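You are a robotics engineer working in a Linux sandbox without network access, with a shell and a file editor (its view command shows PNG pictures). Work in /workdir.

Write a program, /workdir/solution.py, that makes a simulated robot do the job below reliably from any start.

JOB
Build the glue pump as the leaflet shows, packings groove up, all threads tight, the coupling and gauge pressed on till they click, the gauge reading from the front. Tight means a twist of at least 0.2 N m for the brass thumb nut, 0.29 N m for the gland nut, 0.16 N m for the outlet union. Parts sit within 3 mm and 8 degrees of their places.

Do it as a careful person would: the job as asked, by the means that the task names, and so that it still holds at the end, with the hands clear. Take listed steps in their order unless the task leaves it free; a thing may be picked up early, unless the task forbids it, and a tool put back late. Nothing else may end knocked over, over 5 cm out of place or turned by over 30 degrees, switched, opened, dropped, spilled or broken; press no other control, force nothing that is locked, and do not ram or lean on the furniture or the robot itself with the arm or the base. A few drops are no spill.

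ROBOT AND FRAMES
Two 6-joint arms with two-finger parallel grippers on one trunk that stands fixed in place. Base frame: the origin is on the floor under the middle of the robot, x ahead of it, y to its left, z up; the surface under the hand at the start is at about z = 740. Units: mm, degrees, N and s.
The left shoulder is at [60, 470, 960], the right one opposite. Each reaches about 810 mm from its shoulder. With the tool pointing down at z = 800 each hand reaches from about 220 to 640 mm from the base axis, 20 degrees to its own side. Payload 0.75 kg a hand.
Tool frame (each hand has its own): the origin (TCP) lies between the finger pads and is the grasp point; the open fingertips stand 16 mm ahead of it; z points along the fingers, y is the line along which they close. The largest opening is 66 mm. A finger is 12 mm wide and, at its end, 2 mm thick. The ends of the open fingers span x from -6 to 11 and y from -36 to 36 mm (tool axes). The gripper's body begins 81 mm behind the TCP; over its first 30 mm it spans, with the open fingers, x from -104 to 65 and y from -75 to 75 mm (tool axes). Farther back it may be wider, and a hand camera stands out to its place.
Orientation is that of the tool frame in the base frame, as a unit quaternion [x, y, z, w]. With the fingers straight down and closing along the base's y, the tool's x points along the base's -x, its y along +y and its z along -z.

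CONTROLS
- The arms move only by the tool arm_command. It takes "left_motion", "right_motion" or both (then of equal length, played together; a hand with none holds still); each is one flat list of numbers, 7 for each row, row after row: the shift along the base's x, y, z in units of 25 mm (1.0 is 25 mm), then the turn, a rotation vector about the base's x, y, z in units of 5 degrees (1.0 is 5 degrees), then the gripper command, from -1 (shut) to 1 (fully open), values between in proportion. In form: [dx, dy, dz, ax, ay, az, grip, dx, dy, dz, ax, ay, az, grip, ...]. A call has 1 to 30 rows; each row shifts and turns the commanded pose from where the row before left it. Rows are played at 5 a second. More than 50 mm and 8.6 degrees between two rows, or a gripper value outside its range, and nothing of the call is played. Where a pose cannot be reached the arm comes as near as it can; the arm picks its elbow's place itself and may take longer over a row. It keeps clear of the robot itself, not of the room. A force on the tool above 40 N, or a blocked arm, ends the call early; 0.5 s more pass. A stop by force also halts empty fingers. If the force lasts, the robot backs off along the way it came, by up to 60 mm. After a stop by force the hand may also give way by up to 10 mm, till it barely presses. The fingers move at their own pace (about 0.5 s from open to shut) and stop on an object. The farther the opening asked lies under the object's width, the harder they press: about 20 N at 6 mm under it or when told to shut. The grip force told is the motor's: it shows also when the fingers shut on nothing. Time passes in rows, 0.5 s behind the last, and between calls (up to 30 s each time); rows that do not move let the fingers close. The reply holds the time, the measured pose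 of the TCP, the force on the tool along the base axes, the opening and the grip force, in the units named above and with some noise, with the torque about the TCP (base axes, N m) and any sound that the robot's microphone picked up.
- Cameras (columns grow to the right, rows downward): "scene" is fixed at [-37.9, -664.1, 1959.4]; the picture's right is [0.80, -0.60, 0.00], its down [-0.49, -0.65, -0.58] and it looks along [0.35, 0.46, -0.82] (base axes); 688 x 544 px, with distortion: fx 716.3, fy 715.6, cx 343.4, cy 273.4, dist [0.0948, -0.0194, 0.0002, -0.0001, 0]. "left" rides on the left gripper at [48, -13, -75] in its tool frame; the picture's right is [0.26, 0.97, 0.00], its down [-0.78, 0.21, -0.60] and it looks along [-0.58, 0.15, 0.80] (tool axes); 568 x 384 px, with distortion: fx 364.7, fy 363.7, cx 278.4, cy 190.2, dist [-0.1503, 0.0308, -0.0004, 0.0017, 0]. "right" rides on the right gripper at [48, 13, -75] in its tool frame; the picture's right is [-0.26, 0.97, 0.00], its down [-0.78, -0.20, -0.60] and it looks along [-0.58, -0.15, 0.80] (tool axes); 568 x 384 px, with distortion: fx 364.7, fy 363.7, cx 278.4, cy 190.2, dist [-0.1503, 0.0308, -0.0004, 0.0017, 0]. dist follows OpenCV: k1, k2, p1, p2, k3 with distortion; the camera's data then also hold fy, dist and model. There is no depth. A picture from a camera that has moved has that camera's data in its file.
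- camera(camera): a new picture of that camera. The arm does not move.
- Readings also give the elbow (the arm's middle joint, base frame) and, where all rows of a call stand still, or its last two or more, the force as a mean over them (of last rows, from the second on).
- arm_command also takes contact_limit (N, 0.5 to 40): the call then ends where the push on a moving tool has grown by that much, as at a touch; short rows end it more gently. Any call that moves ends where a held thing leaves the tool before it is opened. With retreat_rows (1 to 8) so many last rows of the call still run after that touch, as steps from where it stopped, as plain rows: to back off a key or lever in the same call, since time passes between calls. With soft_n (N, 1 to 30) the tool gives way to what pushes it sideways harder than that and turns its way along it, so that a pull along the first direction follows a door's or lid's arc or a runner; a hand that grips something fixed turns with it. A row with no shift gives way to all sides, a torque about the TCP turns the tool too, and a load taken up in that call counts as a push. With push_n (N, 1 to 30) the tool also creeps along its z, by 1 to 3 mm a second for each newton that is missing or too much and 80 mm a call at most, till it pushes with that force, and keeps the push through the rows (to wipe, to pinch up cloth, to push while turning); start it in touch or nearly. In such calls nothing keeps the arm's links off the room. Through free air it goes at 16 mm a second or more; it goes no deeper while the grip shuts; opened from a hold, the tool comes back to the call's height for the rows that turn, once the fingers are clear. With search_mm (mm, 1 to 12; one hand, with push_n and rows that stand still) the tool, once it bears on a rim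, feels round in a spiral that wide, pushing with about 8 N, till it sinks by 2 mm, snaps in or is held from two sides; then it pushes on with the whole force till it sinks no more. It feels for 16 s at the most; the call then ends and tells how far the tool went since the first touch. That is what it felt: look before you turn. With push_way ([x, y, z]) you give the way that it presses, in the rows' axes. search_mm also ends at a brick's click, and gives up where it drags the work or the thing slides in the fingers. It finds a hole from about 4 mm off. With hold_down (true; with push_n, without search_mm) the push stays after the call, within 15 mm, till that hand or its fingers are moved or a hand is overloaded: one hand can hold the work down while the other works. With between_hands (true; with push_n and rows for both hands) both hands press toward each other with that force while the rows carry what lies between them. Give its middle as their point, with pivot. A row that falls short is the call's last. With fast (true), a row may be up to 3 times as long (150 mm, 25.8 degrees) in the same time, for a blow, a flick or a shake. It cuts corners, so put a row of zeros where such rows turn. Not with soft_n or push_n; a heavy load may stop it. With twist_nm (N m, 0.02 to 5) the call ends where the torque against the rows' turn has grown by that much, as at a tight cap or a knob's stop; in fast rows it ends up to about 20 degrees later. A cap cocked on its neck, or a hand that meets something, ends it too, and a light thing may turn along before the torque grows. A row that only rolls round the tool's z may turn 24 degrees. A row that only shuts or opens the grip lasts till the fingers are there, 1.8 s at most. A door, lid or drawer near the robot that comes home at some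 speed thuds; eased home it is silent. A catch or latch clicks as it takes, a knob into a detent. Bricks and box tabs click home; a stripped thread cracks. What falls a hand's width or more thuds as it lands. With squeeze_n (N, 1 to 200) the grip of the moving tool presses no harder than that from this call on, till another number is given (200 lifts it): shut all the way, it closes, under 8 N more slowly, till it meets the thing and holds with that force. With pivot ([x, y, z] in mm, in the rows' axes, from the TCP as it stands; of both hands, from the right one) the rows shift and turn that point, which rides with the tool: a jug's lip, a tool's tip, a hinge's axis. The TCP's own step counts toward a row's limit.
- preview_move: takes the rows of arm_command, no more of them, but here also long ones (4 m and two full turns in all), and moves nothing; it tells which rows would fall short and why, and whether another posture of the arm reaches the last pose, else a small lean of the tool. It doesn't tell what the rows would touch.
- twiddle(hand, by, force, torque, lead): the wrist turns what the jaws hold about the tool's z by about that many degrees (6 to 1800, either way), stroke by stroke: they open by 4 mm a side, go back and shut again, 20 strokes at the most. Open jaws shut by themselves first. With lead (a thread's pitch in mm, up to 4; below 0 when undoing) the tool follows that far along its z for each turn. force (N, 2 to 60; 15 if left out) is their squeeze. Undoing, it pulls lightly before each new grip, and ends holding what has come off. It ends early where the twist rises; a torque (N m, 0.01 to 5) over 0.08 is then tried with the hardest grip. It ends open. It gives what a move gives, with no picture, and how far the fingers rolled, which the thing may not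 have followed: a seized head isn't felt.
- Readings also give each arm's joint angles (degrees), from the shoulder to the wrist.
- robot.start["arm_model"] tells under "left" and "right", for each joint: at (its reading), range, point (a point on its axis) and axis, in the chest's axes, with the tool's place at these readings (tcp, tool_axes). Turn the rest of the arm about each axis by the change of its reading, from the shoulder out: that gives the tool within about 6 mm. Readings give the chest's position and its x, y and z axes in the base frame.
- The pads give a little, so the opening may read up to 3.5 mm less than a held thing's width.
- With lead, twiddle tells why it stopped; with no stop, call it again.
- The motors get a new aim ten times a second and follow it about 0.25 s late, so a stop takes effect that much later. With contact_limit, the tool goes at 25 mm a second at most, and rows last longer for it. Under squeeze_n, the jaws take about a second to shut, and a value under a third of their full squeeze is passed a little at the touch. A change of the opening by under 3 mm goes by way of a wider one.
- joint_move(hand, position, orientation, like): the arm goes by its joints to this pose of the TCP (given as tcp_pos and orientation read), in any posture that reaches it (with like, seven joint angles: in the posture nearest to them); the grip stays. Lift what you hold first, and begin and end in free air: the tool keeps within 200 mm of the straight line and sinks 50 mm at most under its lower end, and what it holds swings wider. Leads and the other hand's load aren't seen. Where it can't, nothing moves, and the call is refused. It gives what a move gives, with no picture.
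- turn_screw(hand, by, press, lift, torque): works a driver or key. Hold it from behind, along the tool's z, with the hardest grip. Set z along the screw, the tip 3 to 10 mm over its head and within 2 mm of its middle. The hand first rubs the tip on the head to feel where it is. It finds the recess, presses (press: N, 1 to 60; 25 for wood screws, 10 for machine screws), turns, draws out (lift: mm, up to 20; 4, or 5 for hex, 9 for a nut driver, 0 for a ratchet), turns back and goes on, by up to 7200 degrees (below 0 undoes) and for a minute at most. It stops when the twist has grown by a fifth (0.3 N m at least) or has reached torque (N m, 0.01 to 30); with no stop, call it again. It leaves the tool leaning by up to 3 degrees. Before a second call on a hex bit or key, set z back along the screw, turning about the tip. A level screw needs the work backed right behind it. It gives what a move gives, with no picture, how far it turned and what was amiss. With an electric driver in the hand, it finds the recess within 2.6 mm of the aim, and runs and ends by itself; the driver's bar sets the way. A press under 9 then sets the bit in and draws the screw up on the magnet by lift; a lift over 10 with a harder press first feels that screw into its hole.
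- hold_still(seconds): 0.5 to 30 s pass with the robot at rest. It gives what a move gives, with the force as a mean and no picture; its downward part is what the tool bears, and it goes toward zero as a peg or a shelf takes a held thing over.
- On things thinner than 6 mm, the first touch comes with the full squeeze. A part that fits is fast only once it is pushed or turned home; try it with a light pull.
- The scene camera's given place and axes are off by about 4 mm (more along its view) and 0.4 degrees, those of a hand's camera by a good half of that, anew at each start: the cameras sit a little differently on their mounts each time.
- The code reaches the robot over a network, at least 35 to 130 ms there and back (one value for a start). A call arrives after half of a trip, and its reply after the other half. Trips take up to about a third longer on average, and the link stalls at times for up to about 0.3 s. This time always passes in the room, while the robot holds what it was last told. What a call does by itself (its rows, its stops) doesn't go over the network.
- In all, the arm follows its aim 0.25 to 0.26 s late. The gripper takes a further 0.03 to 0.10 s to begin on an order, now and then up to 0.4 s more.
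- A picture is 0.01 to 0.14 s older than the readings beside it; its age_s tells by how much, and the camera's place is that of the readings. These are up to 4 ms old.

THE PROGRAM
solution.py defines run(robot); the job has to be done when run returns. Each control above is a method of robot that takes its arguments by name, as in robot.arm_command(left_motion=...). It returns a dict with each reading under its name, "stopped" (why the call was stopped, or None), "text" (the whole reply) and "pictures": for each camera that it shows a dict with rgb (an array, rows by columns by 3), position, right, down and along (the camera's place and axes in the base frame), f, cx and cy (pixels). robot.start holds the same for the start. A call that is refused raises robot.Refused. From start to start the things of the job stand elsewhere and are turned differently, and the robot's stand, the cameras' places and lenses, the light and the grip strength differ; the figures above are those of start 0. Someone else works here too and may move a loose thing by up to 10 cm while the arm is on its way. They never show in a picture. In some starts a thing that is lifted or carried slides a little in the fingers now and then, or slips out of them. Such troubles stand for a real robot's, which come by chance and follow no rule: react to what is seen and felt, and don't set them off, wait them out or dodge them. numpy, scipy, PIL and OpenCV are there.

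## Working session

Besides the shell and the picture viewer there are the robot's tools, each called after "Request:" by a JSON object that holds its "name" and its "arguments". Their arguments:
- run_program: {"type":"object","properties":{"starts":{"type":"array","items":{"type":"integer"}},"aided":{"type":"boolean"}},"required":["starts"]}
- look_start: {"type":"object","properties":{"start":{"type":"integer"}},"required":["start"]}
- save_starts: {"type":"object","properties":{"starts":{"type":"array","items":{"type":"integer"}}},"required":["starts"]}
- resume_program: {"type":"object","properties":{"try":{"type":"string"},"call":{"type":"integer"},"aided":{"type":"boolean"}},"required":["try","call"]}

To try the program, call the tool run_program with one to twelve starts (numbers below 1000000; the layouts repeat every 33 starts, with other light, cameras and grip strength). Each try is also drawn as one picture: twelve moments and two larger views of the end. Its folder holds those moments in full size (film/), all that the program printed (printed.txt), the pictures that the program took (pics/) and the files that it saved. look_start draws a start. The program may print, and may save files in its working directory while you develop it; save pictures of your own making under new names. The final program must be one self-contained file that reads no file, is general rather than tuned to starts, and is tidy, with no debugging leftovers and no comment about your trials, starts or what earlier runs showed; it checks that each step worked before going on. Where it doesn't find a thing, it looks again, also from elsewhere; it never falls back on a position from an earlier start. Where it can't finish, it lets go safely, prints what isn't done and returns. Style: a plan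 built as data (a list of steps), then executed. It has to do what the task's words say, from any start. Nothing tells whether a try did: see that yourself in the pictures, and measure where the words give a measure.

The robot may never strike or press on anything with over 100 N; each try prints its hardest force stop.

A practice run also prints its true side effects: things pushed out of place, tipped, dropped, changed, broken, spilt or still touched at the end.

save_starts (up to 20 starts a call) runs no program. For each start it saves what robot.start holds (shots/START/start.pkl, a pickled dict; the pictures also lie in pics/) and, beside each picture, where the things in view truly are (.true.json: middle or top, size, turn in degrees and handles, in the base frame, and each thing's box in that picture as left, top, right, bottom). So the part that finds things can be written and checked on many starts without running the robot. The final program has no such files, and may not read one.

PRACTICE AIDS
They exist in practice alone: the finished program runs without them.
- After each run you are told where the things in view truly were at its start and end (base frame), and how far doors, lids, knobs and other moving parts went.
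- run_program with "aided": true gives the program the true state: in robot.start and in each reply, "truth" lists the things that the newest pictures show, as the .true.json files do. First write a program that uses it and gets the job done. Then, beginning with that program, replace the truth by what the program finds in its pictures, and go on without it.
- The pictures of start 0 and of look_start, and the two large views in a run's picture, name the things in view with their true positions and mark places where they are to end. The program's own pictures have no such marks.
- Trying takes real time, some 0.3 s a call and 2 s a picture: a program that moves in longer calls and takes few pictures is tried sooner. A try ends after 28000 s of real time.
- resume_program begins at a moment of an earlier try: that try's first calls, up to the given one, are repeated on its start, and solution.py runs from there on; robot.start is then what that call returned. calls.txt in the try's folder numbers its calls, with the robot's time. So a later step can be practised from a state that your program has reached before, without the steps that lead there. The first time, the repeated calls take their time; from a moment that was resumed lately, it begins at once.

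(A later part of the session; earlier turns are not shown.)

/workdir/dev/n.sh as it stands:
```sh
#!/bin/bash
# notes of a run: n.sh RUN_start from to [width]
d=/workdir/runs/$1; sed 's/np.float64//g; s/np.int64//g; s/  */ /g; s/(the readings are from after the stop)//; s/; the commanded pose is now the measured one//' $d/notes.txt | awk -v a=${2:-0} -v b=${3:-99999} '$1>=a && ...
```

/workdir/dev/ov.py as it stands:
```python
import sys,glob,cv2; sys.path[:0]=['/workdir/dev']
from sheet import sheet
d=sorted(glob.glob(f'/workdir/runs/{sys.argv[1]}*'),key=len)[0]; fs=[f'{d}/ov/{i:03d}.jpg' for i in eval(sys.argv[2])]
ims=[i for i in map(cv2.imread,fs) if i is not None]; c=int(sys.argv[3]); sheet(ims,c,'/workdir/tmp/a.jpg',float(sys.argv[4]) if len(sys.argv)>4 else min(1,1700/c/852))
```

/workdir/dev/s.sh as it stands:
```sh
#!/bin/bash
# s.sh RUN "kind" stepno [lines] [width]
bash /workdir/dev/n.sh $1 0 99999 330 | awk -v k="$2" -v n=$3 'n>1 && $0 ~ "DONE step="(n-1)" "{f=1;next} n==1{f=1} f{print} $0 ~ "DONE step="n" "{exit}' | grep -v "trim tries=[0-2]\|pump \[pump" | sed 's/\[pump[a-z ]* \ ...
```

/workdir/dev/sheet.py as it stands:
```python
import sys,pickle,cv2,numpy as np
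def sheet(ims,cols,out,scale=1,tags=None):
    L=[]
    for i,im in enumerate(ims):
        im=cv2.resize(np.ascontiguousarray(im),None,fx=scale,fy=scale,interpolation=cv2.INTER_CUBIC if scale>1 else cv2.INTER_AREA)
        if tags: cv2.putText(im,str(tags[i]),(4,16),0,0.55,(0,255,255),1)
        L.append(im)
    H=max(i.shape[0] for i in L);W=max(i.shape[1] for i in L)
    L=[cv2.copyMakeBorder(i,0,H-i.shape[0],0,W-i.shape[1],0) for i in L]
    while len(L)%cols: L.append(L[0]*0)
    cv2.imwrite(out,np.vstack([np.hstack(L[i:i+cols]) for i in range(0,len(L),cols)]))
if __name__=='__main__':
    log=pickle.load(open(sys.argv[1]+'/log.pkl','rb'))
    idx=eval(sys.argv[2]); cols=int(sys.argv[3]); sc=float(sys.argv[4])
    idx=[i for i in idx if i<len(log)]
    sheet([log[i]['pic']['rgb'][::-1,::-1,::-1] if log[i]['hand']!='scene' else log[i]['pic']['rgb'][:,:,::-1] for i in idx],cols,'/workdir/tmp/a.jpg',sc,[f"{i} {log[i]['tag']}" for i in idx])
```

```bash
cd /workdir; ls runs/036_start6/film; sed -n '488,497p' runs/036_start6/calls.txt | cut -c1-200; python3 dev/ov.py 036_start6 "[49,50,51,52]" 2
```

```text
00_0s.png
01_46s.png
02_110s.png
03_158s.png
04_229s.png
05_358s.png
06_498s.png
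07_762s.png
08_894s.png
09_1050s.png
10_1296s.png
11_1449s.png
488 886.3 s arm_command
489 887.3 s arm_command
490 889.1 s arm_command
491 890.1 s arm_command
492 892.7 s arm_command
493 894.0 s arm_command
494 895.7 s arm_command
495 897.5 s arm_command
496 898.7 s joint_move
497 901.3 s arm_command
```

View /workdir/tmp/a.jpg

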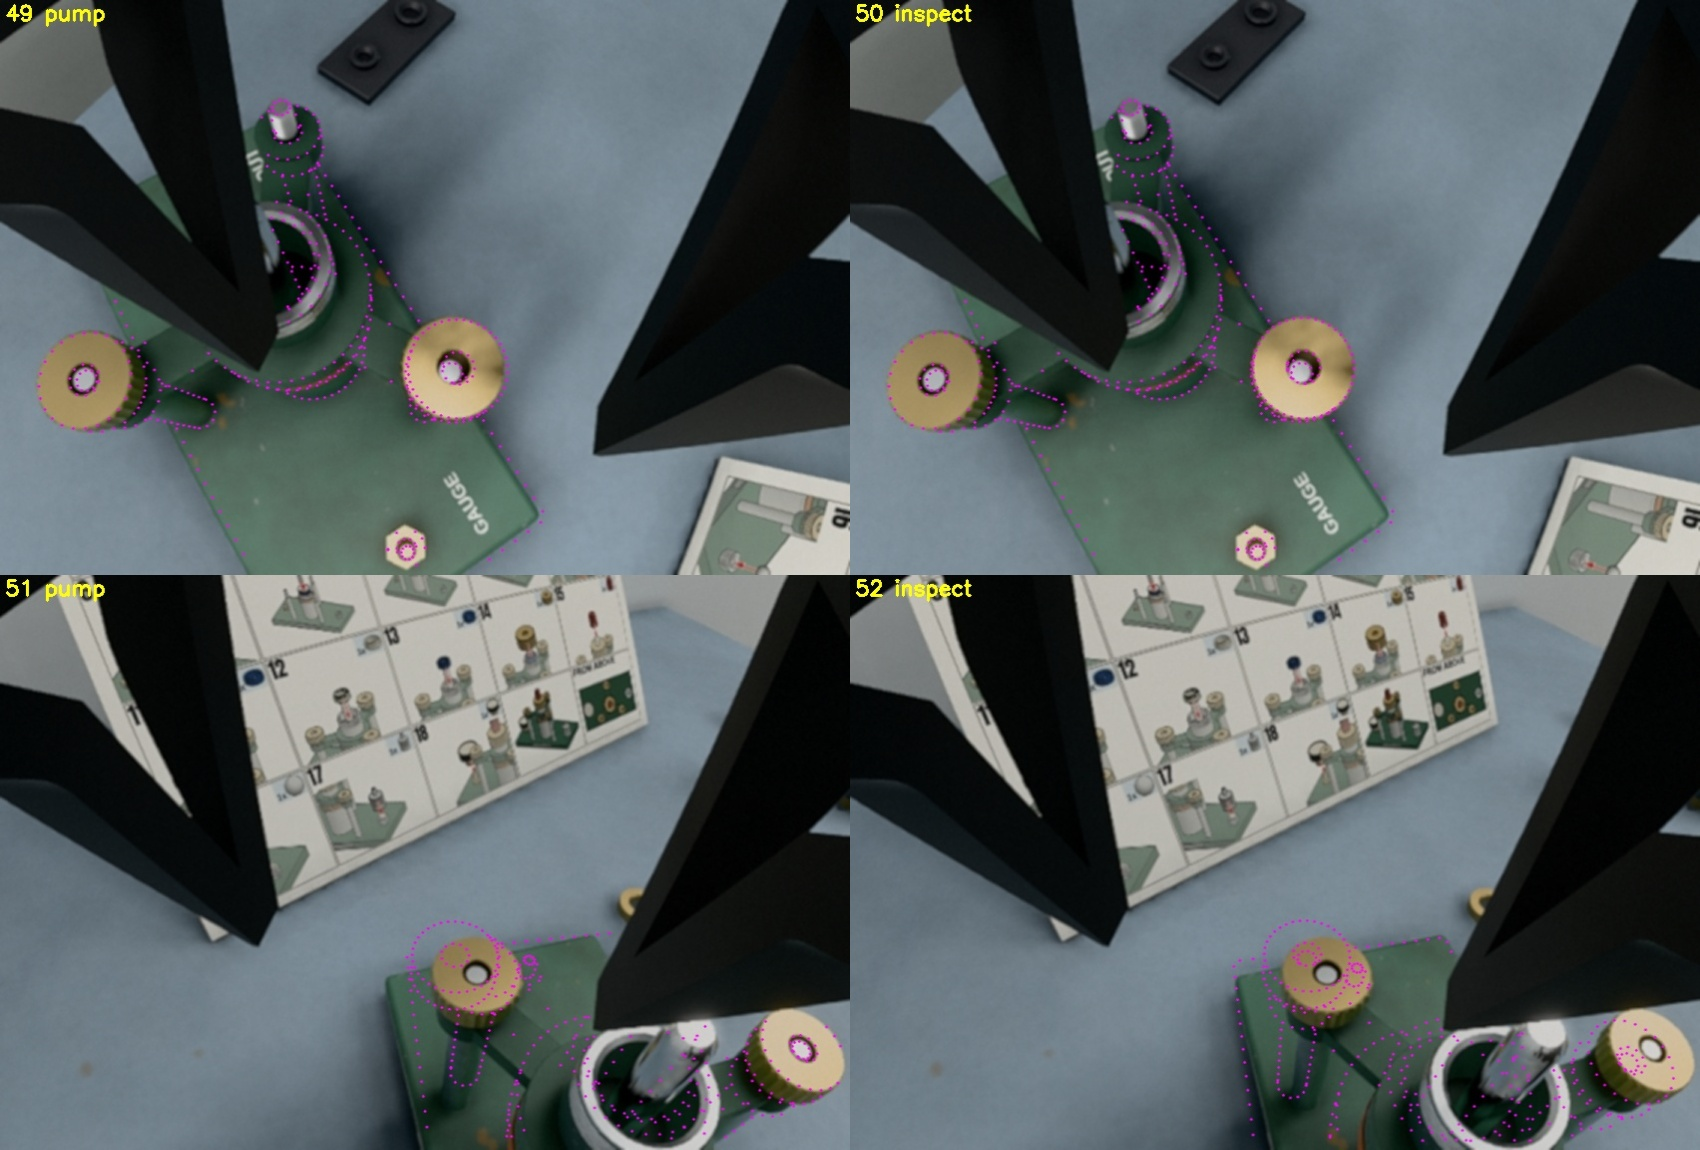

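View /workdir/runs/036_start6/film/08_894s.png

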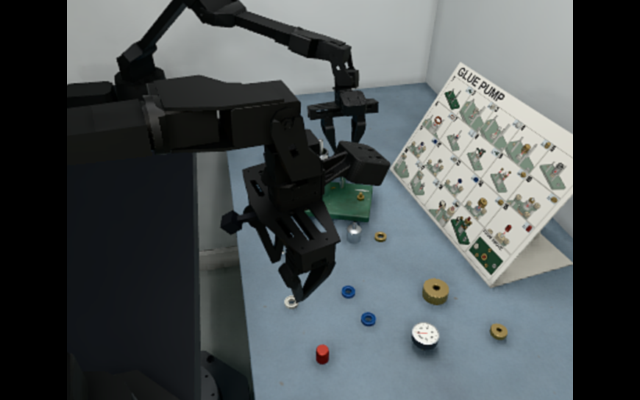

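```bash
cd /workdir; awk '$1>=412 && $1<=496' runs/036_start6/follow.txt | sed 's/want=.*lead=/lead=/' | cut -c1-200; grep -c blocked runs/03[3-6]*/replies.txt | grep -v ':0'
```

```text
416 l n4 lead=0.00,-0.68,-0.96,0.73,-0.35,-0.31 sag=0.00,-1.26,-0.94,-0.06,0.27,0.02 fr=0.06,1.24,0.55,0.06,0.27,0.23 q=37.37,48.19,51.25,9.09,71.66,-56.00
418 l n5 lead=0.08,-0.71,-0.13,-0.16,-0.28,0.37 sag=0.01,-1.63,-0.21,-0.07,0.05,0.04 fr=0.06,1.24,0.45,0.07,0.09,0.25 q=45.60,48.58,49.77,-15.50,72.18,58.00
420 l n8 lead=-0.35,-0.63,-0.30,0.21,0.07,-0.28 sag=0.01,-1.63,-0.21,-0.07,0.05,0.04 fr=0.06,1.24,0.45,0.07,0.09,0.25 q=37.71,47.83,51.23,9.60,70.92,-56.00
422 l n5 lead=0.07,-0.49,-0.40,-0.29,-0.26,0.29 sag=0.01,-1.53,-0.01,-0.10,-0.03,0.04 fr=0.06,1.24,0.44,0.09,0.06,0.25 q=45.68,47.90,50.99,-15.41,71.69,58.20
424 l n8 lead=-0.17,-0.08,-0.91,0.32,0.45,-0.08 sag=0.01,-1.53,-0.01,-0.10,-0.03,0.04 fr=0.06,1.24,0.44,0.09,0.06,0.25 q=37.57,47.31,52.28,9.49,70.27,-56.20
426 l n5 lead=0.00,-0.30,-0.82,-0.16,0.09,-0.11 sag=-0.00,-1.38,-0.31,-0.10,-0.02,-0.02 fr=0.05,1.24,0.44,0.09,0.07,0.21 q=45.73,47.87,51.59,-15.59,71.21,58.60
428 l n8 lead=-0.10,-0.15,-1.13,0.32,0.36,-0.31 sag=-0.00,-1.38,-0.31,-0.10,-0.02,-0.02 fr=0.05,1.24,0.44,0.09,0.07,0.21 q=37.49,47.60,52.17,9.50,70.37,-56.00
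430 l n5 lead=0.06,-0.48,-0.46,-0.22,-0.27,0.17 sag=-0.00,-1.48,-0.07,-0.10,-0.06,-0.02 fr=0.05,1.24,0.44,0.09,0.06,0.21 q=45.65,48.30,50.87,-15.52,71.57,58.20
432 l n8 lead=-0.23,-0.13,-1.18,0.32,0.69,-0.43 sag=-0.00,-1.48,-0.07,-0.10,-0.06,-0.02 fr=0.05,1.24,0.44,0.09,0.06,0.21 q=37.61,47.53,52.39,9.50,69.98,-55.90
434 l n5 lead=0.14,-0.82,0.21,-0.26,-0.67,0.42 sag=0.01,-1.74,0.52,-0.11,-0.15,0.01 fr=0.06,1.24,0.44,0.10,0.06,0.23 q=45.59,48.46,50.60,-15.50,71.82,58.00
436 l n8 lead=-0.24,-0.24,-0.98,0.22,1.14,-0.46 sag=0.01,-1.74,0.52,-0.11,-0.15,0.01 fr=0.06,1.24,0.44,0.10,0.06,0.23 q=37.62,47.20,53.08,9.61,69.28,-55.90
438 l n5 lead=-0.04,-0.38,-0.71,0.02,0.05,0.08 sag=-0.00,-1.47,-0.12,-0.08,-0.13,-0.01 fr=0.05,1.24,0.44,0.08,0.07,0.21 q=45.77,47.64,52.30,-15.81,70.88,58.40
440 l n8 lead=-0.10,-0.13,-1.19,0.65,0.41,-0.39 sag=-0.00,-1.47,-0.12,-0.08,-0.13,-0.01 fr=0.05,1.24,0.44,0.08,0.07,0.21 q=37.47,47.40,52.76,9.19,69.96,-56.00
442 l n5 lead=0.01,-0.74,-0.12,-0.12,-0.33,-0.01 sag=-0.01,-1.68,0.24,-0.08,-0.16,-0.03 fr=0.05,1.24,0.44,0.07,0.06,0.20 q=45.65,48.44,50.93,-15.61,71.31,58.40
444 l n8 lead=-0.29,-0.41,-0.91,0.34,0.75,-0.41 sag=-0.01,-1.68,0.24,-0.08,-0.16,-0.03 fr=0.05,1.24,0.44,0.07,0.06,0.20 q=37.62,47.60,52.57,9.51,69.67,-56.00
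446 l n5 lead=0.05,-0.68,-0.27,-0.24,-0.11,0.31 sag=-0.01,-1.67,0.18,-0.09,-0.16,-0.02 fr=0.05,1.24,0.44,0.08,0.06,0.21 q=45.63,48.09,51.57,-15.49,70.97,58.10
448 l n8 lead=-0.21,-0.68,-0.29,0.55,-0.06,-0.41 sag=-0.01,-1.67,0.18,-0.09,-0.16,-0.02 fr=0.05,1.24,0.44,0.08,0.06,0.21 q=37.57,47.82,52.07,9.29,70.36,-56.00
450 l n5 lead=-0.03,-0.50,-0.40,-0.15,-0.21,-0.07 sag=-0.02,-1.54,0.06,-0.09,-0.18,-0.05 fr=0.05,1.24,0.44,0.08,0.06,0.19 q=45.72,47.97,51.62,-15.59,71.04,58.50
452 l n8 lead=-0.16,-0.26,-0.71,0.45,0.10,-0.35 sag=-0.02,-1.54,0.06,-0.09,-0.18,-0.05 fr=0.05,1.24,0.44,0.08,0.06,0.19 q=37.50,47.57,52.42,9.40,70.14,-56.10
454 l n5 lead=0.12,-0.26,-0.97,-0.35,0.27,0.29 sag=-0.01,-1.35,-0.42,-0.11,-0.13,-0.03 fr=0.05,1.24,0.44,0.09,0.09,0.20 q=45.53,47.87,52.16,-15.39,70.47,58.10
456 l n8 lead=-0.17,-0.50,-0.58,0.44,-0.32,-0.15 sag=-0.01,-1.35,-0.42,-0.11,-0.13,-0.03 fr=0.05,1.24,0.44,0.09,0.09,0.20 q=37.52,48.08,51.79,9.41,70.60,-56.30
458 l n5 lead=-0.11,-0.58,-0.38,-0.17,-0.11,0.33 sag=-0.02,-1.35,-0.03,-0.10,-0.14,-0.01 fr=0.04,1.24,0.44,0.09,0.08,0.21 q=45.78,48.47,51.07,-15.61,70.89,58.10
460 l n8 lead=-0.25,0.00,-1.22,0.16,0.91,-0.56 sag=-0.02,-1.35,-0.03,-0.10,-0.14,-0.01 fr=0.04,1.24,0.44,0.09,0.08,0.21 q=37.58,47.58,52.88,9.70,69.29,-55.90
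462 l n5 lead=-0.04,-0.62,-0.37,-0.09,-0.03,0.19 sag=-0.03,-1.59,0.05,-0.09,-0.14,-0.01 fr=0.04,1.24,0.44,0.08,0.08,0.21 q=45.70,48.45,51.63,-15.70,70.70,58.30
464 l n8 lead=-0.20,-0.47,-1.16,0.45,0.81,-0.57 sag=-0.03,-1.59,0.05,-0.09,-0.14,-0.01 fr=0.04,1.24,0.44,0.08,0.08,0.21 q=37.54,47.73,53.02,9.41,69.31,-55.90
466 l n5 lead=-0.07,-0.37,-0.85,-0.07,0.04,-0.00 sag=-0.04,-1.44,-0.32,-0.08,-0.13,-0.04 fr=0.04,1.24,0.44,0.08,0.09,0.20 q=45.72,47.94,52.18,-15.70,70.60,58.50
468 l n8 lead=-0.17,-0.56,-0.51,0.58,-0.32,-0.41 sag=-0.04,-1.44,-0.32,-0.08,-0.13,-0.04 fr=0.04,1.24,0.44,0.08,0.09,0.20 q=37.49,48.00,52.08,9.30,70.39,-56.10
470 l n5 lead=0.01,-0.23,-1.24,-0.05,0.54,-0.27 sag=-0.04,-1.32,-0.71,-0.07,-0.06,-0.09 fr=0.04,1.24,0.44,0.07,0.12,0.17 q=45.60,48.03,52.19,-15.70,70.08,58.70
472 l n8 lead=-0.33,-0.44,-0.89,0.51,0.08,-0.64 sag=-0.04,-1.32,-0.71,-0.07,-0.06,-0.09 fr=0.04,1.24,0.44,0.07,0.12,0.17 q=37.63,48.13,51.94,9.38,70.12,-55.90
474 l n5 lead=-0.04,-0.62,-0.54,-0.02,0.13,-0.24 sag=-0.04,-1.57,-0.21,-0.05,-0.05,-0.12 fr=0.04,1.24,0.44,0.06,0.13,0.15 q=45.65,48.61,51.07,-15.72,70.57,58.60
476 l n8 lead=-0.37,-0.35,-1.12,0.30,0.87,-0.66 sag=-0.04,-1.57,-0.21,-0.05,-0.05,-0.12 fr=0.04,1.24,0.44,0.06,0.13,0.15 q=37.68,47.79,52.62,9.59,69.32,-55.90
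478 l n5 lead=0.06,-0.61,-0.30,-0.21,-0.21,0.16 sag=-0.04,-1.61,0.07,-0.07,-0.08,-0.11 fr=0.05,1.24,0.44,0.07,0.11,0.16 q=45.57,48.28,51.44,-15.51,70.85,58.20
480 l n8 lead=-0.21,-0.36,-0.60,0.31,0.36,-0.46 sag=-0.04,-1.61,0.07,-0.07,-0.08,-0.11 fr=0.05,1.24,0.44,0.07,0.11,0.16 q=37.53,47.70,52.57,9.58,69.67,-56.10
482 l n5 lead=0.06,-0.53,-0.57,-0.13,0.15,0.16 sag=-0.03,-1.56,-0.09,-0.06,-0.07,-0.10 fr=0.05,1.24,0.44,0.07,0.12,0.17 q=45.56,48.22,51.94,-15.61,70.43,58.20
484 l n8 lead=-0.30,-0.51,-0.65,0.50,0.31,-0.50 sag=-0.03,-1.56,-0.09,-0.06,-0.07,-0.10 fr=0.05,1.24,0.44,0.07,0.12,0.17 q=37.59,47.92,52.50,9.40,69.69,-56.10
486 l n5 lead=0.01,-0.71,-0.17,-0.44,-0.28,0.30 sag=-0.03,-1.68,-0.09,-0.10,-0.11,-0.07 fr=0.05,1.24,0.44,0.09,0.10,0.18 q=45.61,48.39,51.55,-15.30,70.76,58.10
488 l n8 lead=-0.25,-0.47,-0.93,0.59,0.32,-0.57 sag=-0.03,-1.68,-0.09,-0.10,-0.11,-0.07 fr=0.05,1.24,0.44,0.09,0.10,0.18 q=37.56,47.81,52.71,9.29,69.61,-56.00
490 l n5 lead=-0.04,-0.91,0.39,-0.40,-0.68,0.36 sag=-0.04,-1.84,0.72,-0.13,-0.19,-0.04 fr=0.04,1.24,0.44,0.10,0.06,0.19 q=45.68,48.53,50.92,-15.40,71.10,58.10
492 l n8 lead=-0.27,-0.61,0.23,0.46,-0.06,-0.34 sag=-0.04,-1.84,0.72,-0.13,-0.19,-0.04 fr=0.04,1.24,0.44,0.10,0.06,0.19 q=37.60,47.80,52.35,9.40,69.85,-56.20
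495 l n5 lead=0.36,0.06,-0.48,-0.92,0.45,2.67 sag=-0.04,-1.84,0.72,-0.13,-0.19,-0.04 fr=0.04,1.24,0.44,0.10,0.06,0.19 q=44.73,41.57,57.94,-8.99,65.76,22.80
runs/036_start6/replies.txt:1
```

```bash
cd /workdir; bash dev/s.sh 036_start16 x 5 30 170; bash dev/s.sh 036_start16 x 6 30 170;  bash dev/s.sh 036_start16 x 7 50 170; bash dev/s.sh 036_start16 x 8 40 170
```

```text
247 plan kind=gasket arm=left lean=0 cost=13.77 relay=[350.0 -10.0 740.0]
250 pick s0.62 v1.00 moved=[ 0.2 1.0 -0.0] yaw=-0.00 tilt=0.00 truth=gasket(323,151,4 t0 y-15) #27
255 descend tries=2 owed=0.71 miss=[-0.9 0.9 -0.5]
256 grip opening=5.10 force=5.40 miss=[-0.9 0.9 -0.5]
261 descend tries=3 owed=2.29 miss=[-0.2 2.1 -1.6]
263 plan kind=gasket arm=right lean=22 cost=21.11 relay=None
268 pick s0.73 v1.00 moved=[0.8 2.5 0.0] yaw=0.00 tilt=0.00 truth=gasket(351,-8,4 t0 y-124) #28
272 descend tries=2 owed=0.25 miss=[-0.2 0.3 0.4]
273 grip opening=5.10 force=7.90 miss=[-0.2 0.3 0.4]
276 held s0.18 v0.49 moved=[-4.7 1.4 1.3] tilt=[-0.4 -0.8 1.6] #29
279 descend tries=2 owed=0.79 miss=[-1.1 -1.1 -3.0]
283 trim tries=4 miss=[ 0.1 -0.1]
283 hover d=[0.2 0.5 2.5] F=[-12.9 -13.8 1.9] op=5.10
284 sunk d=[ 1.7 0.8 -1.2] F=[3.6 2.3 6.5] op=5.10
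286 wiggled d=[ 0.1 2.0 -6.1] F=[7.1 6.3 7.5] op=5.40
292 inspect s0.46 v0.54 Ps0.00 d=[-0.8 0.0 -2.1] tilt=5.50 =gasket(502,-38,96 t22 y-159) #32
292 DONE step=5 clock=591.50
292 plan kind=piston arm=left lean=29 cost=7.31 relay=[350.0 -10.0 740.0]
297 pick s0.67 v1.00 moved=[-1.1 -0.4 0.0] yaw=0.00 tilt=0.00 truth=piston(667,370,50 t0 y87) #33
301 descend tries=2 owed=-0.13 miss=[ 0.2 -0.5 -0.4]
302 grip opening=11.10 force=33.20 miss=[ 0.2 -0.5 -0.4]
307 descend tries=2 owed=-1.88 miss=[-2.3 0.9 -1.9]
309 plan kind=piston arm=right lean=22 cost=32.52 relay=None
312 pick s0.69 v1.00 moved=[-2.0 2.0 0.0] yaw=0.00 tilt=0.00 truth=piston(349,-9,50 t0 y36) #34
316 descend tries=2 owed=0.32 miss=[ 0.1 -0.2 0.4]
317 grip opening=11.10 force=33.40 miss=[ 0.1 -0.2 0.4]
320 held s0.49 v0.41 moved=[-1.8 -0.5 0.5] tilt=[ 0.4 -0.2 -1.3] #35
322 descend tries=1 owed=-0.10 miss=[ 0.8 0.5 -0.1]
328 trim tries=6 miss=[ 0.3 -0.0]
328 hover d=[0.1 0.5 3.3] F=[-16.3 -15.2 -2.8] op=11.10
329 sunk d=[ 1.3 1.2 -2.5] F=[-14.4 -12.8 -2.8] op=11.10
331 wiggled d=[ -0.9 -1.3 -17.0] F=[-7.9 -7.5 -1.8] op=11.10
332 down d=[0.1 1.0 2.6] F=[21.5 20.7 -1.5] op=11.10
333 push d=[ 1.9 2.4 -0.2] F=[-15.7 -17.1 6.0] op=11.10
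338 inspect s0.48 v0.85 Ps0.00 d=[0.2 1.0 2.6] tilt=0.86 =piston(501,-41,112 t0 y17) #38
338 DONE step=6 clock=688.40
338 plan kind=top casting arm=left lean=36 cost=135.75 relay=None
341 pick s0.61 v1.00 moved=[-1.1 -0.1 0.0] yaw=-125.82 tilt=0.00 truth=casting(556,301,21 t0 y-6) #39
346 trim tries=3 miss=[-0.6 -0.5]
348 descend tries=2 owed=-2.11 miss=[-1.3 1.0 -2.9]
349 grip opening=35.40 force=33.40 miss=[-1.3 1.0 -2.9]
353 held s0.25 v0.68 moved=[-4.8 2.0 2.8] tilt=[ 0.2 -1.0 -0.4] #40
356 descend tries=2 owed=0.58 miss=[ 0.7 0.1 -0.4]
359 trim tries=3 miss=[-0.2 -0.2]
359 hover d=[-0.1 0.6 -4.8] F=[ 17.0 -15.4 3.7] op=35.40
360 sunk d=[ 0.0 0.7 -5.2] F=[ 12.4 -12.1 1.7] op=35.40
362 descend tries=1 owed=-1.44 miss=[-1.9 1.3 -0.9]
370 trim tries=7 miss=[-0.6 -0.5]
370 hover d=[0.9 0.3 0.9] F=[-0.8 1.4 0.6] op=35.40
371 sunk d=[1.2 0.1 0.7] F=[-11.4 12.0 1.4] op=35.40
373 wiggled d=[ 2.2 0.5 -1.4] F=[-3.9 4.1 4.9] op=35.40
375 wiggled d=[ 1.5 1.1 -1.7] F=[-9.3 8.3 4.3] op=35.10
377 wiggled d=[ 0.5 -0.1 -1.6] F=[-13.0 14.4 2.9] op=34.60
377 TROUBLE why=it did not go on
381 held s0.24 v0.69 moved=[-8.3 1.6 4.9] tilt=[ 0.3 -2.0 0.6] #42
381 TROUBLE why=its place is not to be seen
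384 held s0.24 v0.70 moved=[-8.5 1.4 5.2] tilt=[ 0.8 -1.7 0.5] #44
387 descend tries=2 owed=1.29 miss=[2.0 0.6 0.6]
395 trim tries=7 miss=[0.3 0.4]
395 hover d=[-1.5 0.7 -3.3] F=[-19.5 18.1 -6.7] op=34.60
396 sunk d=[-1.2 0.8 -3.2] F=[-7.4 7.3 -1.5] op=34.60
398 wiggled d=[ -0.3 2.4 -14.7] F=[0.2 1.0 1.3] op=34.60
402 descend tries=3 owed=6.22 miss=[ 1.0 -0.6 -0.2]
404 hover d=[-0.0 0.2 -1.6] F=[-19.2 18.8 -1.7] op=34.60
405 sunk d=[ 0.8 -0.1 -2.6] F=[-12.8 11.7 1.0] op=34.60
407 wiggled d=[ 0.7 0.2 -11.2] F=[-7.9 8.4 2.1] op=34.30
408 down d=[ 2.8 -4.1 11.0] F=[ 11.1 -11.5 7.2] op=34.60
409 push d=[ 1.7 -3.2 9.6] F=[ 4.3 -7.3 4.4] op=34.60
411 wiggled d=[-0.3 1.2 1.3] F=[-2.8 1.5 4.0] op=34.30
418 inspect s0.48 v0.94 Ps0.00 d=[ 0.2 -0.0 -2.3] tilt=1.34 =casting(503,-28,110 t0 y-13) #47
418 DONE step=7 clock=847.90
418 plan kind=thumb nut arm=right lean=15 cost=9.95 relay=None
421 pick s0.73 v1.00 moved=[-0.0 0.8 0.0] yaw=0.00 tilt=0.00 truth=nut(320,-82,7 t0 y136) #48
425 descend tries=2 owed=0.87 miss=[ 0.8 0.2 -0.2]
426 grip opening=25.40 force=32.50 miss=[ 0.8 0.2 -0.2]
429 held s0.74 v0.72 moved=[ 0.3 0.5 -1.1] tilt=[ 0.0 0.5 -0.1] #49
431 descend tries=1 owed=-3.44 miss=[-2.1 -0.4 -2.9]
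438 trim tries=7 miss=[-0.1 0.1]
438 hover d=[ 0.1 -0.1 -0.3] F=[5.5 5.4 4.4] op=25.40
439 sunk d=[ 0.8 0.3 -0.9] F=[-0.6 -2.6 5.1] op=25.40
441 wiggled d=[ 1.3 -0.4 -5.8] F=[6.7 5.4 9.4] op=25.40
443 strokes cost=47.89 arm=right lean=15 first=100 last=0
446 inspect s0.78 v0.98 Ps0.00 d=[-0.1 0.1 9.8] tilt=1.61 =nut(443,-40,122 t0 y123) #52
450 descend tries=2 owed=1.72 miss=[ 0.1 -0.3 0.2]
452 stroke turned=50.38 stopped=False op=25.40 d=[-0.5 0.0 0.1] c=[ 0.6 -0.0 -2.8] tw=0.11
456 stroke turned=150.46 stopped=False op=25.90 d=[ 1.9 -0.0 1.0] c=[ 1.2 -0.1 -3.1] tw=0.13
460 stroke turned=250.65 stopped=False op=25.40 d=[ 0.2 -0.0 -0.3] c=[ 1.3 -0.1 -3.4] tw=0.16
464 stroke turned=351.42 stopped=False op=25.40 d=[ 0.2 -0.0 1.4] c=[ 1.2 0.1 -3.8] tw=0.08
468 stroke turned=451.60 stopped=False op=25.90 d=[ 1.3 -0.0 -1.5] c=[ 0.9 -0.2 -4.1] tw=0.14
472 stroke turned=552.18 stopped=False op=25.40 d=[-1.1 0.0 -0.5] c=[ 1.0 0.1 -4.4] tw=0.12
476 stroke turned=652.88 stopped=False op=25.90 d=[ 2.1 -0.0 -0.4] c=[ 1.2 -0.1 -4.8] tw=0.15
480 stroke turned=753.20 stopped=False op=25.70 d=[ 0.6 -0.0 1.2] c=[ 0.9 -0.0 -5.1] tw=0.13
484 stroke turned=853.57 stopped=False op=25.40 d=[ 2.4 -0.0 0.8] c=[ 1.0 -0.1 -5.4] tw=0.17
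488 stroke turned=953.67 stopped=False op=25.90 d=[ 0.8 -0.0 0.3] c=[ 1.1 -0.0 -5.8] tw=0.14
492 stroke turned=1053.67 stopped=False op=25.40 d=[-1.5 0.0 -0.2] c=[ 0.9 -0.2 -6.1] tw=0.14
496 stroke turned=1153.63 stopped=False op=25.70 d=[-0.9 -0.0 -0.3] c=[ 1.0 -0.3 -6.4] tw=0.11
500 stroke turned=1253.62 stopped=False op=25.90 d=[-0.3 0.0 0.2] c=[ 1.2 -0.1 -6.8] tw=0.14
504 stroke turned=1353.80 stopped=False op=25.40 d=[ 0.1 -0.0 0.5] c=[ 0.9 0.1 -7.1] tw=0.13
508 stroke turned=1454.00 stopped=False op=25.90 d=[ 1.2 -0.0 0.2] c=[ 0.9 -0.3 -7.4] tw=0.18
512 stroke turned=1554.00 stopped=False op=25.70 d=[-1.1 -0.0 -0.1] c=[ 1.2 0.0 -7.8] tw=0.13
516 stroke turned=1654.33 stopped=False op=25.40 d=[-1.0 0.0 0.5] c=[ 1.3 -0.0 -8.1] tw=0.15
520 stroke turned=1754.54 stopped=False op=25.90 d=[-0.4 0.0 -0.8] c=[ 1.1 -0.1 -8.5] tw=0.17
524 stroke turned=1854.71 stopped=False op=25.70 d=[ 0.0 0.0 -0.3] c=[ 1.2 -0.1 -8.8] tw=0.13
528 stroke turned=1954.71 stopped=False op=25.40 d=[0.6 0.0 0.6] c=[ 1.2 -0.3 -9.1] tw=0.14
532 stroke turned=2054.67 stopped=False op=25.90 d=[-1.2 -0.0 -0.1] c=[ 1.0 -0.0 -9.5] tw=0.13
536 stroke turned=2153.97 stopped=False op=25.90 d=[ 2.4 0.0 -0.6] c=[ 1.2 0.1 -9.8] tw=0.33
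540 stroke turned=2155.89 stopped=True op=25.90 d=[-0.0 0.2 1.1] c=[ 0.7 0.0 -9.8] tw=-0.24
546 inspect s0.73 v0.97 Ps0.00 d=[-0.3 -0.2 0.0] tilt=1.72 =nut(443,-40,114 t0 y124) #54
548 descend tries=1 owed=-4.17 miss=[ 0.4 -1.0 -2.5]
555 prove rolled=20.99 op=25.40 fr=0.36 tw=[0.05, 0.17, 0.1, 0.01, 0.07, 0.27, 0.4]
561 inspect s0.71 v0.98 Ps0.00 d=[-0.4 -0.2 0.3] tilt=1.62 =nut(443,-40,114 t0 y124) #56
```

```bash
cd /workdir; python3 dev/ov.py 036_start16 "[28,29,30,32,36,38,40,47,52]" 3; bash dev/s.sh 036_start16 x 9 400 190 | grep -v " stroke " | head -50
```

```text
561 plan kind=thumb nut arm=right lean=22 cost=22.21 relay=None
563 pick s0.80 v1.00 moved=[2.3 0.1 0.0] yaw=0.00 tilt=0.00 truth=nut(532,-240,7 t0 y141) #57
570 trim tries=5 miss=[-0.3 0.1]
572 descend tries=2 owed=2.09 miss=[-0.4 -1.6 -2.2]
573 grip opening=25.70 force=33.10 miss=[-0.4 -1.6 -2.2]
576 held s0.78 v0.71 moved=[ 0.4 0.3 -0.1] tilt=[ 0.1 0.6 -0.6] #58
579 descend tries=2 owed=1.11 miss=[ 1.2 0.5 -0.2]
582 trim tries=3 miss=[ 0.2 -0.3]
582 hover d=[-0.1 0.4 1.1] F=[1.4 0.1 3.5] op=25.70
583 sunk d=[-0.1 0.2 1.0] F=[-15.6 -13.4 1.5] op=25.70
585 wiggled d=[-1.6 -1.4 -5.6] F=[-0.9 -1.0 7.1] op=25.70
587 strokes cost=66.32 arm=right lean=22 first=80 last=0
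591 inspect s0.76 v0.95 Ps0.00 d=[-0.5 0.1 8.6] tilt=0.27 =nut(528,-93,122 t0 y128) #61
595 descend tries=1 owed=-3.36 miss=[-1.3 -1.2 -2.0]
711 inspect s0.78 v0.94 Ps0.00 d=[-0.5 -1.4 2.7] tilt=0.80 =nut(528,-94,114 t0 y135) #63
716 descend tries=1 owed=-1.47 miss=[-0.7 -0.4 -0.3]
725 prove rolled=29.14 op=25.40 fr=0.15 tw=[0.19, 0.22, 0.23, 0.19, 0.17, 0.07, 0.01, 0.18]
737 prove rolled=29.48 op=25.40 fr=0.15 tw=[0.28, 0.29, 0.24, 0.2, 0.17, 0.07, 0.05, 0.15]
749 prove rolled=29.18 op=25.40 fr=0.15 tw=[0.29, 0.29, 0.18, 0.22, 0.11, 0.09, 0.06, 0.23]
756 inspect s0.81 v0.94 Ps0.00 d=[-0.6 -1.5 2.7] tilt=0.65 =nut(528,-94,114 t0 y130) #65
756 DONE step=9 clock=1378.60
```

View /workdir/tmp/a.jpg

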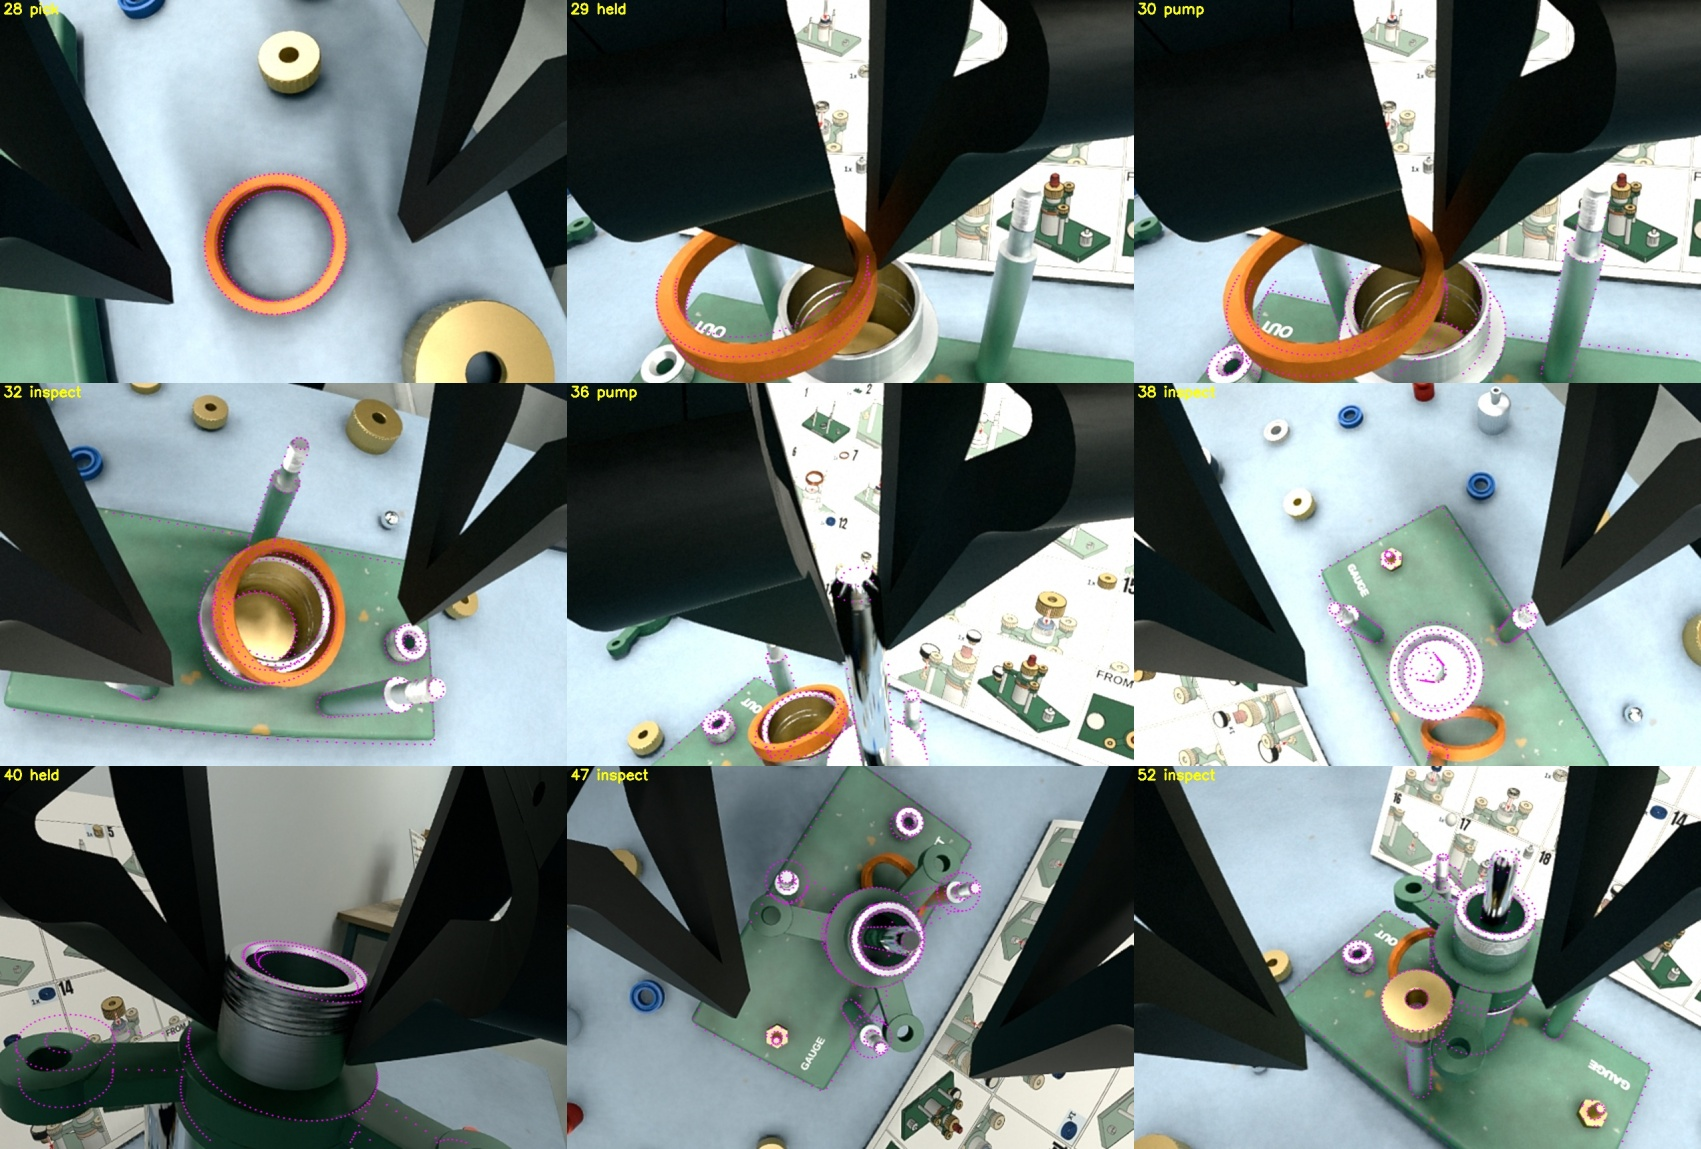

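```bash
cd /workdir; bash dev/s.sh 036_start16 x 10 400 190 | grep -v " stroke " | head -30; awk '$1>=756 && $1<=800' runs/036_start16/replies.txt | grep -i "stopped" | cut -c1-420 | head -5; awk '$1>=764 && $1<=790' runs/036_start16/follow.txt | cut -c1-330
```

```text
756 plan kind=thumb nut arm=left lean=29 cost=59.51 relay=None
760 pick s0.74 v1.00 moved=[0.6 0.7 0.0] yaw=0.00 tilt=0.00 truth=nut(455,118,7 t0 y161) #66
764 descend tries=2 owed=0.04 miss=[-1.8 0.4 -0.5]
765 grip opening=25.90 force=33.00 miss=[-1.8 0.4 -0.5]
769 held s0.74 v0.76 moved=[-0.8 0.8 -0.1] tilt=[ 0.7 0.0 -3.3] #67
771 descend tries=1 owed=-0.81 miss=[ 1.4 1.8 -0.3]
774 trim tries=3 miss=[-0.2 -0.3]
774 hover d=[0.3 0.2 0.8] F=[-1.4 3.0 1.7] op=25.90
775 sunk d=[ 1.0 -1.0 -0.4] F=[ 11.9 -10.2 7.1] op=25.90
777 wiggled d=[ 0.2 -0.4 -6.0] F=[ 8.3 -7.5 10.6] op=25.10
779 strokes cost=107.16 arm=left lean=36 first=340 last=290
782 inspect s0.76 v0.96 Ps0.00 d=[ 1.3 -1.1 8.6] tilt=2.52 =nut(532,7,122 t0 y-176) #70
783 TROUBLE why=the left arm was stopped: stopped in row 3 (left hand): the force on the tool passed its limit at 40 N 
784 strokes cost=110.69 arm=left lean=36 first=340 last=290
787 inspect s0.75 v0.95 Ps0.00 d=[ 0.9 -0.9 8.1] tilt=2.86 =nut(532,7,122 t0 y-176) #72
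795 trim tries=7 miss=[-0.0 0.3]
797 descend tries=2 owed=4.04 miss=[-0.0 0.4 0.3]
977 inspect s0.85 v0.93 Ps0.00 d=[-0.2 1.6 0.4] tilt=3.72 =nut(531,7,114 t0 y158) #74
978 TROUBLE why=the left arm was stopped: stopped in row 4 (left hand): the force on the tool passed its limit at 40 N 
979 strokes cost=112.61 arm=left lean=36 first=340 last=290
981 TROUBLE why=the left arm was stopped: stopped in row 3 (left hand): the force on the tool passed its limit at 40 N 
982 strokes cost=118.63 arm=left lean=36 first=340 last=290
985 inspect s0.85 v0.93 Ps0.00 d=[-0.2 1.5 0.6] tilt=3.33 =nut(531,7,114 t0 y158) #76
986 TROUBLE why=the left arm was stopped: stopped in row 3 (left hand): the force on the tool passed its limit at 40 N 
987 strokes cost=120.27 arm=left lean=36 first=340 last=280
989 TROUBLE why=the left arm was stopped: stopped in row 3 (left hand): the force on the tool passed its limit at 40 N 
990 strokes cost=113.97 arm=left lean=36 first=340 last=290
992 TROUBLE why=the left arm was stopped: stopped in row 3 (left hand): the force on the tool passed its limit at 40 N 
993 strokes cost=120.59 arm=left lean=36 first=340 last=290
996 inspect s0.88 v0.93 Ps0.00 d=[-0.2 1.3 1.1] tilt=3.36 =nut(531,7,114 t0 y158) #78
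783 arm_command {} t=1433.9 left joints allow a turn about the tool's z of: [310.0, -30.0] | stops so far: 1, the hardest at 40 N | stopped in row 3 (left hand): the force on the tool passed its limit at 40 N (the readings are from after the stop); the commanded pose is now the measured one
766 l n4 want=0.00,-4.09,0.13,-4.04,3.00,4.80 daim=0.00,-5.74,0.32,-4.42,2.88,5.10 got=0.02,-3.38,0.12,-3.82,2.89,4.50 lead=-0.11,-2.50,-0.15,-0.19,0.05,0.35 sag=0.03,-1.28,-0.43,0.14,-0.11,0.03 fr=0.19,1.26,0.27,0.23,0.14,0.29 q=33.92,37.57,94.08,38.29,33.88,-74.00
767 l n2 want=0.00,-1.57,-0.08,-1.48,1.30,1.80 daim=0.01,-1.48,-0.62,-1.38,1.28,1.77 got=-0.00,-1.40,0.06,-1.71,1.33,2.00 lead=-0.10,-2.58,-0.83,0.15,-0.01,0.12 sag=0.03,-1.28,-0.43,0.14,-0.11,0.03 fr=0.19,1.26,0.27,0.23,0.14,0.29 q=33.92,36.17,94.14,36.58,35.21,-72.00
768 l n14 want=12.28,11.43,-42.58,-40.24,16.82,76.05 daim=12.59,13.82,-41.90,-40.48,16.58,76.25 got=12.48,11.59,-42.75,-40.48,17.10,76.60 lead=0.01,-0.34,0.01,0.15,-0.53,-0.23 sag=-0.06,-1.35,-0.34,0.25,-0.23,-0.21 fr=0.13,1.22,0.29,0.17,0.20,0.14 q=46.40,47.76,51.39,-3.90,52.31,4.60
770 l n2 want=-1.09,0.09,0.77,0.82,-1.58,-1.60 daim=-1.29,0.12,0.72,1.09,-1.49,-1.72 got=-0.90,0.33,0.48,0.70,-1.43,-1.30 lead=-0.38,-0.55,0.25,0.54,-0.59,-0.65 sag=-0.13,-1.41,-0.25,0.29,-0.27,-0.32 fr=0.19,1.19,0.32,0.21,0.23,0.23 q=45.50,48.09,51.87,-3.20,50.88,3.30
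779 l n3 want=-0.00,-0.98,-1.53,0.04,2.52,-0.06 daim=-0.12,-3.95,-1.14,0.04,2.26,-0.39 got=0.05,-1.32,-0.78,0.09,2.09,-0.40 lead=-0.05,-2.59,-1.32,0.13,0.38,-0.21 sag=-0.13,-1.41,-0.25,0.29,-0.27,-0.32 fr=0.19,1.19,0.32,0.21,0.23,0.23 q=45.05,47.63,53.50,-1.71,50.28,2.10
780 l n3 want=-0.00,-1.72,-5.99,0.08,7.71,-0.14 daim=-0.00,-2.06,-5.24,0.46,7.28,-0.49 got=0.04,-1.39,-6.23,0.41,7.86,-0.60 lead=-0.08,-3.26,-0.32,0.18,-0.20,-0.09 sag=-0.13,-1.41,-0.25,0.29,-0.27,-0.32 fr=0.19,1.19,0.32,0.21,0.23,0.23 q=45.09,46.24,47.26,-1.30,58.14,1.50
781 l n24 want=0.64,5.64,-10.63,0.16,13.34,147.78 daim=0.78,8.46,-10.88,0.48,13.03,147.78 got=0.68,5.76,-10.89,0.60,13.12,147.80 lead=0.02,-0.57,-0.31,0.07,-0.28,-0.11 sag=-0.14,-1.49,-0.11,0.17,-0.22,-0.33 fr=0.18,1.18,0.22,0.12,0.20,0.23 q=45.77,52.00,36.37,-0.71,71.26,149.30
784 l n5 want=0.00,0.24,-3.32,-0.00,3.08,0.01 daim=-0.02,-0.30,-3.64,0.08,3.06,-0.16 got=0.02,0.00,-2.96,0.01,2.55,0.00 lead=-0.04,-0.30,-0.68,0.08,0.51,-0.16 sag=-0.14,-1.49,-0.11,0.17,-0.22,-0.33 fr=0.18,1.18,0.22,0.12,0.20,0.23 q=45.69,50.76,36.01,-0.60,71.43,140.00
786 l n5 want=0.10,1.08,0.45,-0.54,0.43,9.27 daim=0.28,2.33,0.84,-0.67,-0.09,9.50 got=0.10,0.29,2.23,-0.40,-0.71,9.20 lead=0.03,0.25,-1.66,-0.09,0.73,-0.03 sag=-0.15,-1.21,-0.47,0.14,-0.02,-0.31 fr=0.18,1.21,0.10,0.15,0.10,0.24 q=45.79,51.03,38.41,-1.00,70.39,149.20
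788 l n26 want=-1.18,-7.17,23.56,0.79,-32.14,-151.95 daim=-1.54,-7.57,24.85,1.17,-32.99,-152.47 got=-1.50,-6.84,22.85,1.10,-31.72,-152.50 lead=-0.01,-0.47,0.33,-0.02,-0.54,-0.00 sag=-0.04,-1.33,-0.25,0.04,-0.14,-0.13 fr=0.10,1.18,0.25,0.09,0.16,0.11 q=44.29,44.19,61.26,0.10,38.67,-3.30
790 l n1 want=0.13,1.16,-2.18,-0.14,1.01,0.24 daim=0.15,1.61,-2.57,0.02,1.96,0.02 got=0.00,1.24,-1.58,0.00,0.60,0.00 lead=0.19,-0.39,-1.10,-0.20,0.42,0.22 sag=-0.01,-1.35,-0.44,0.00,0.02,-0.07 fr=0.13,1.17,0.41,0.12,0.30,0.15 q=44.24,45.72,60.12,1.09,40.71,-3.50
```

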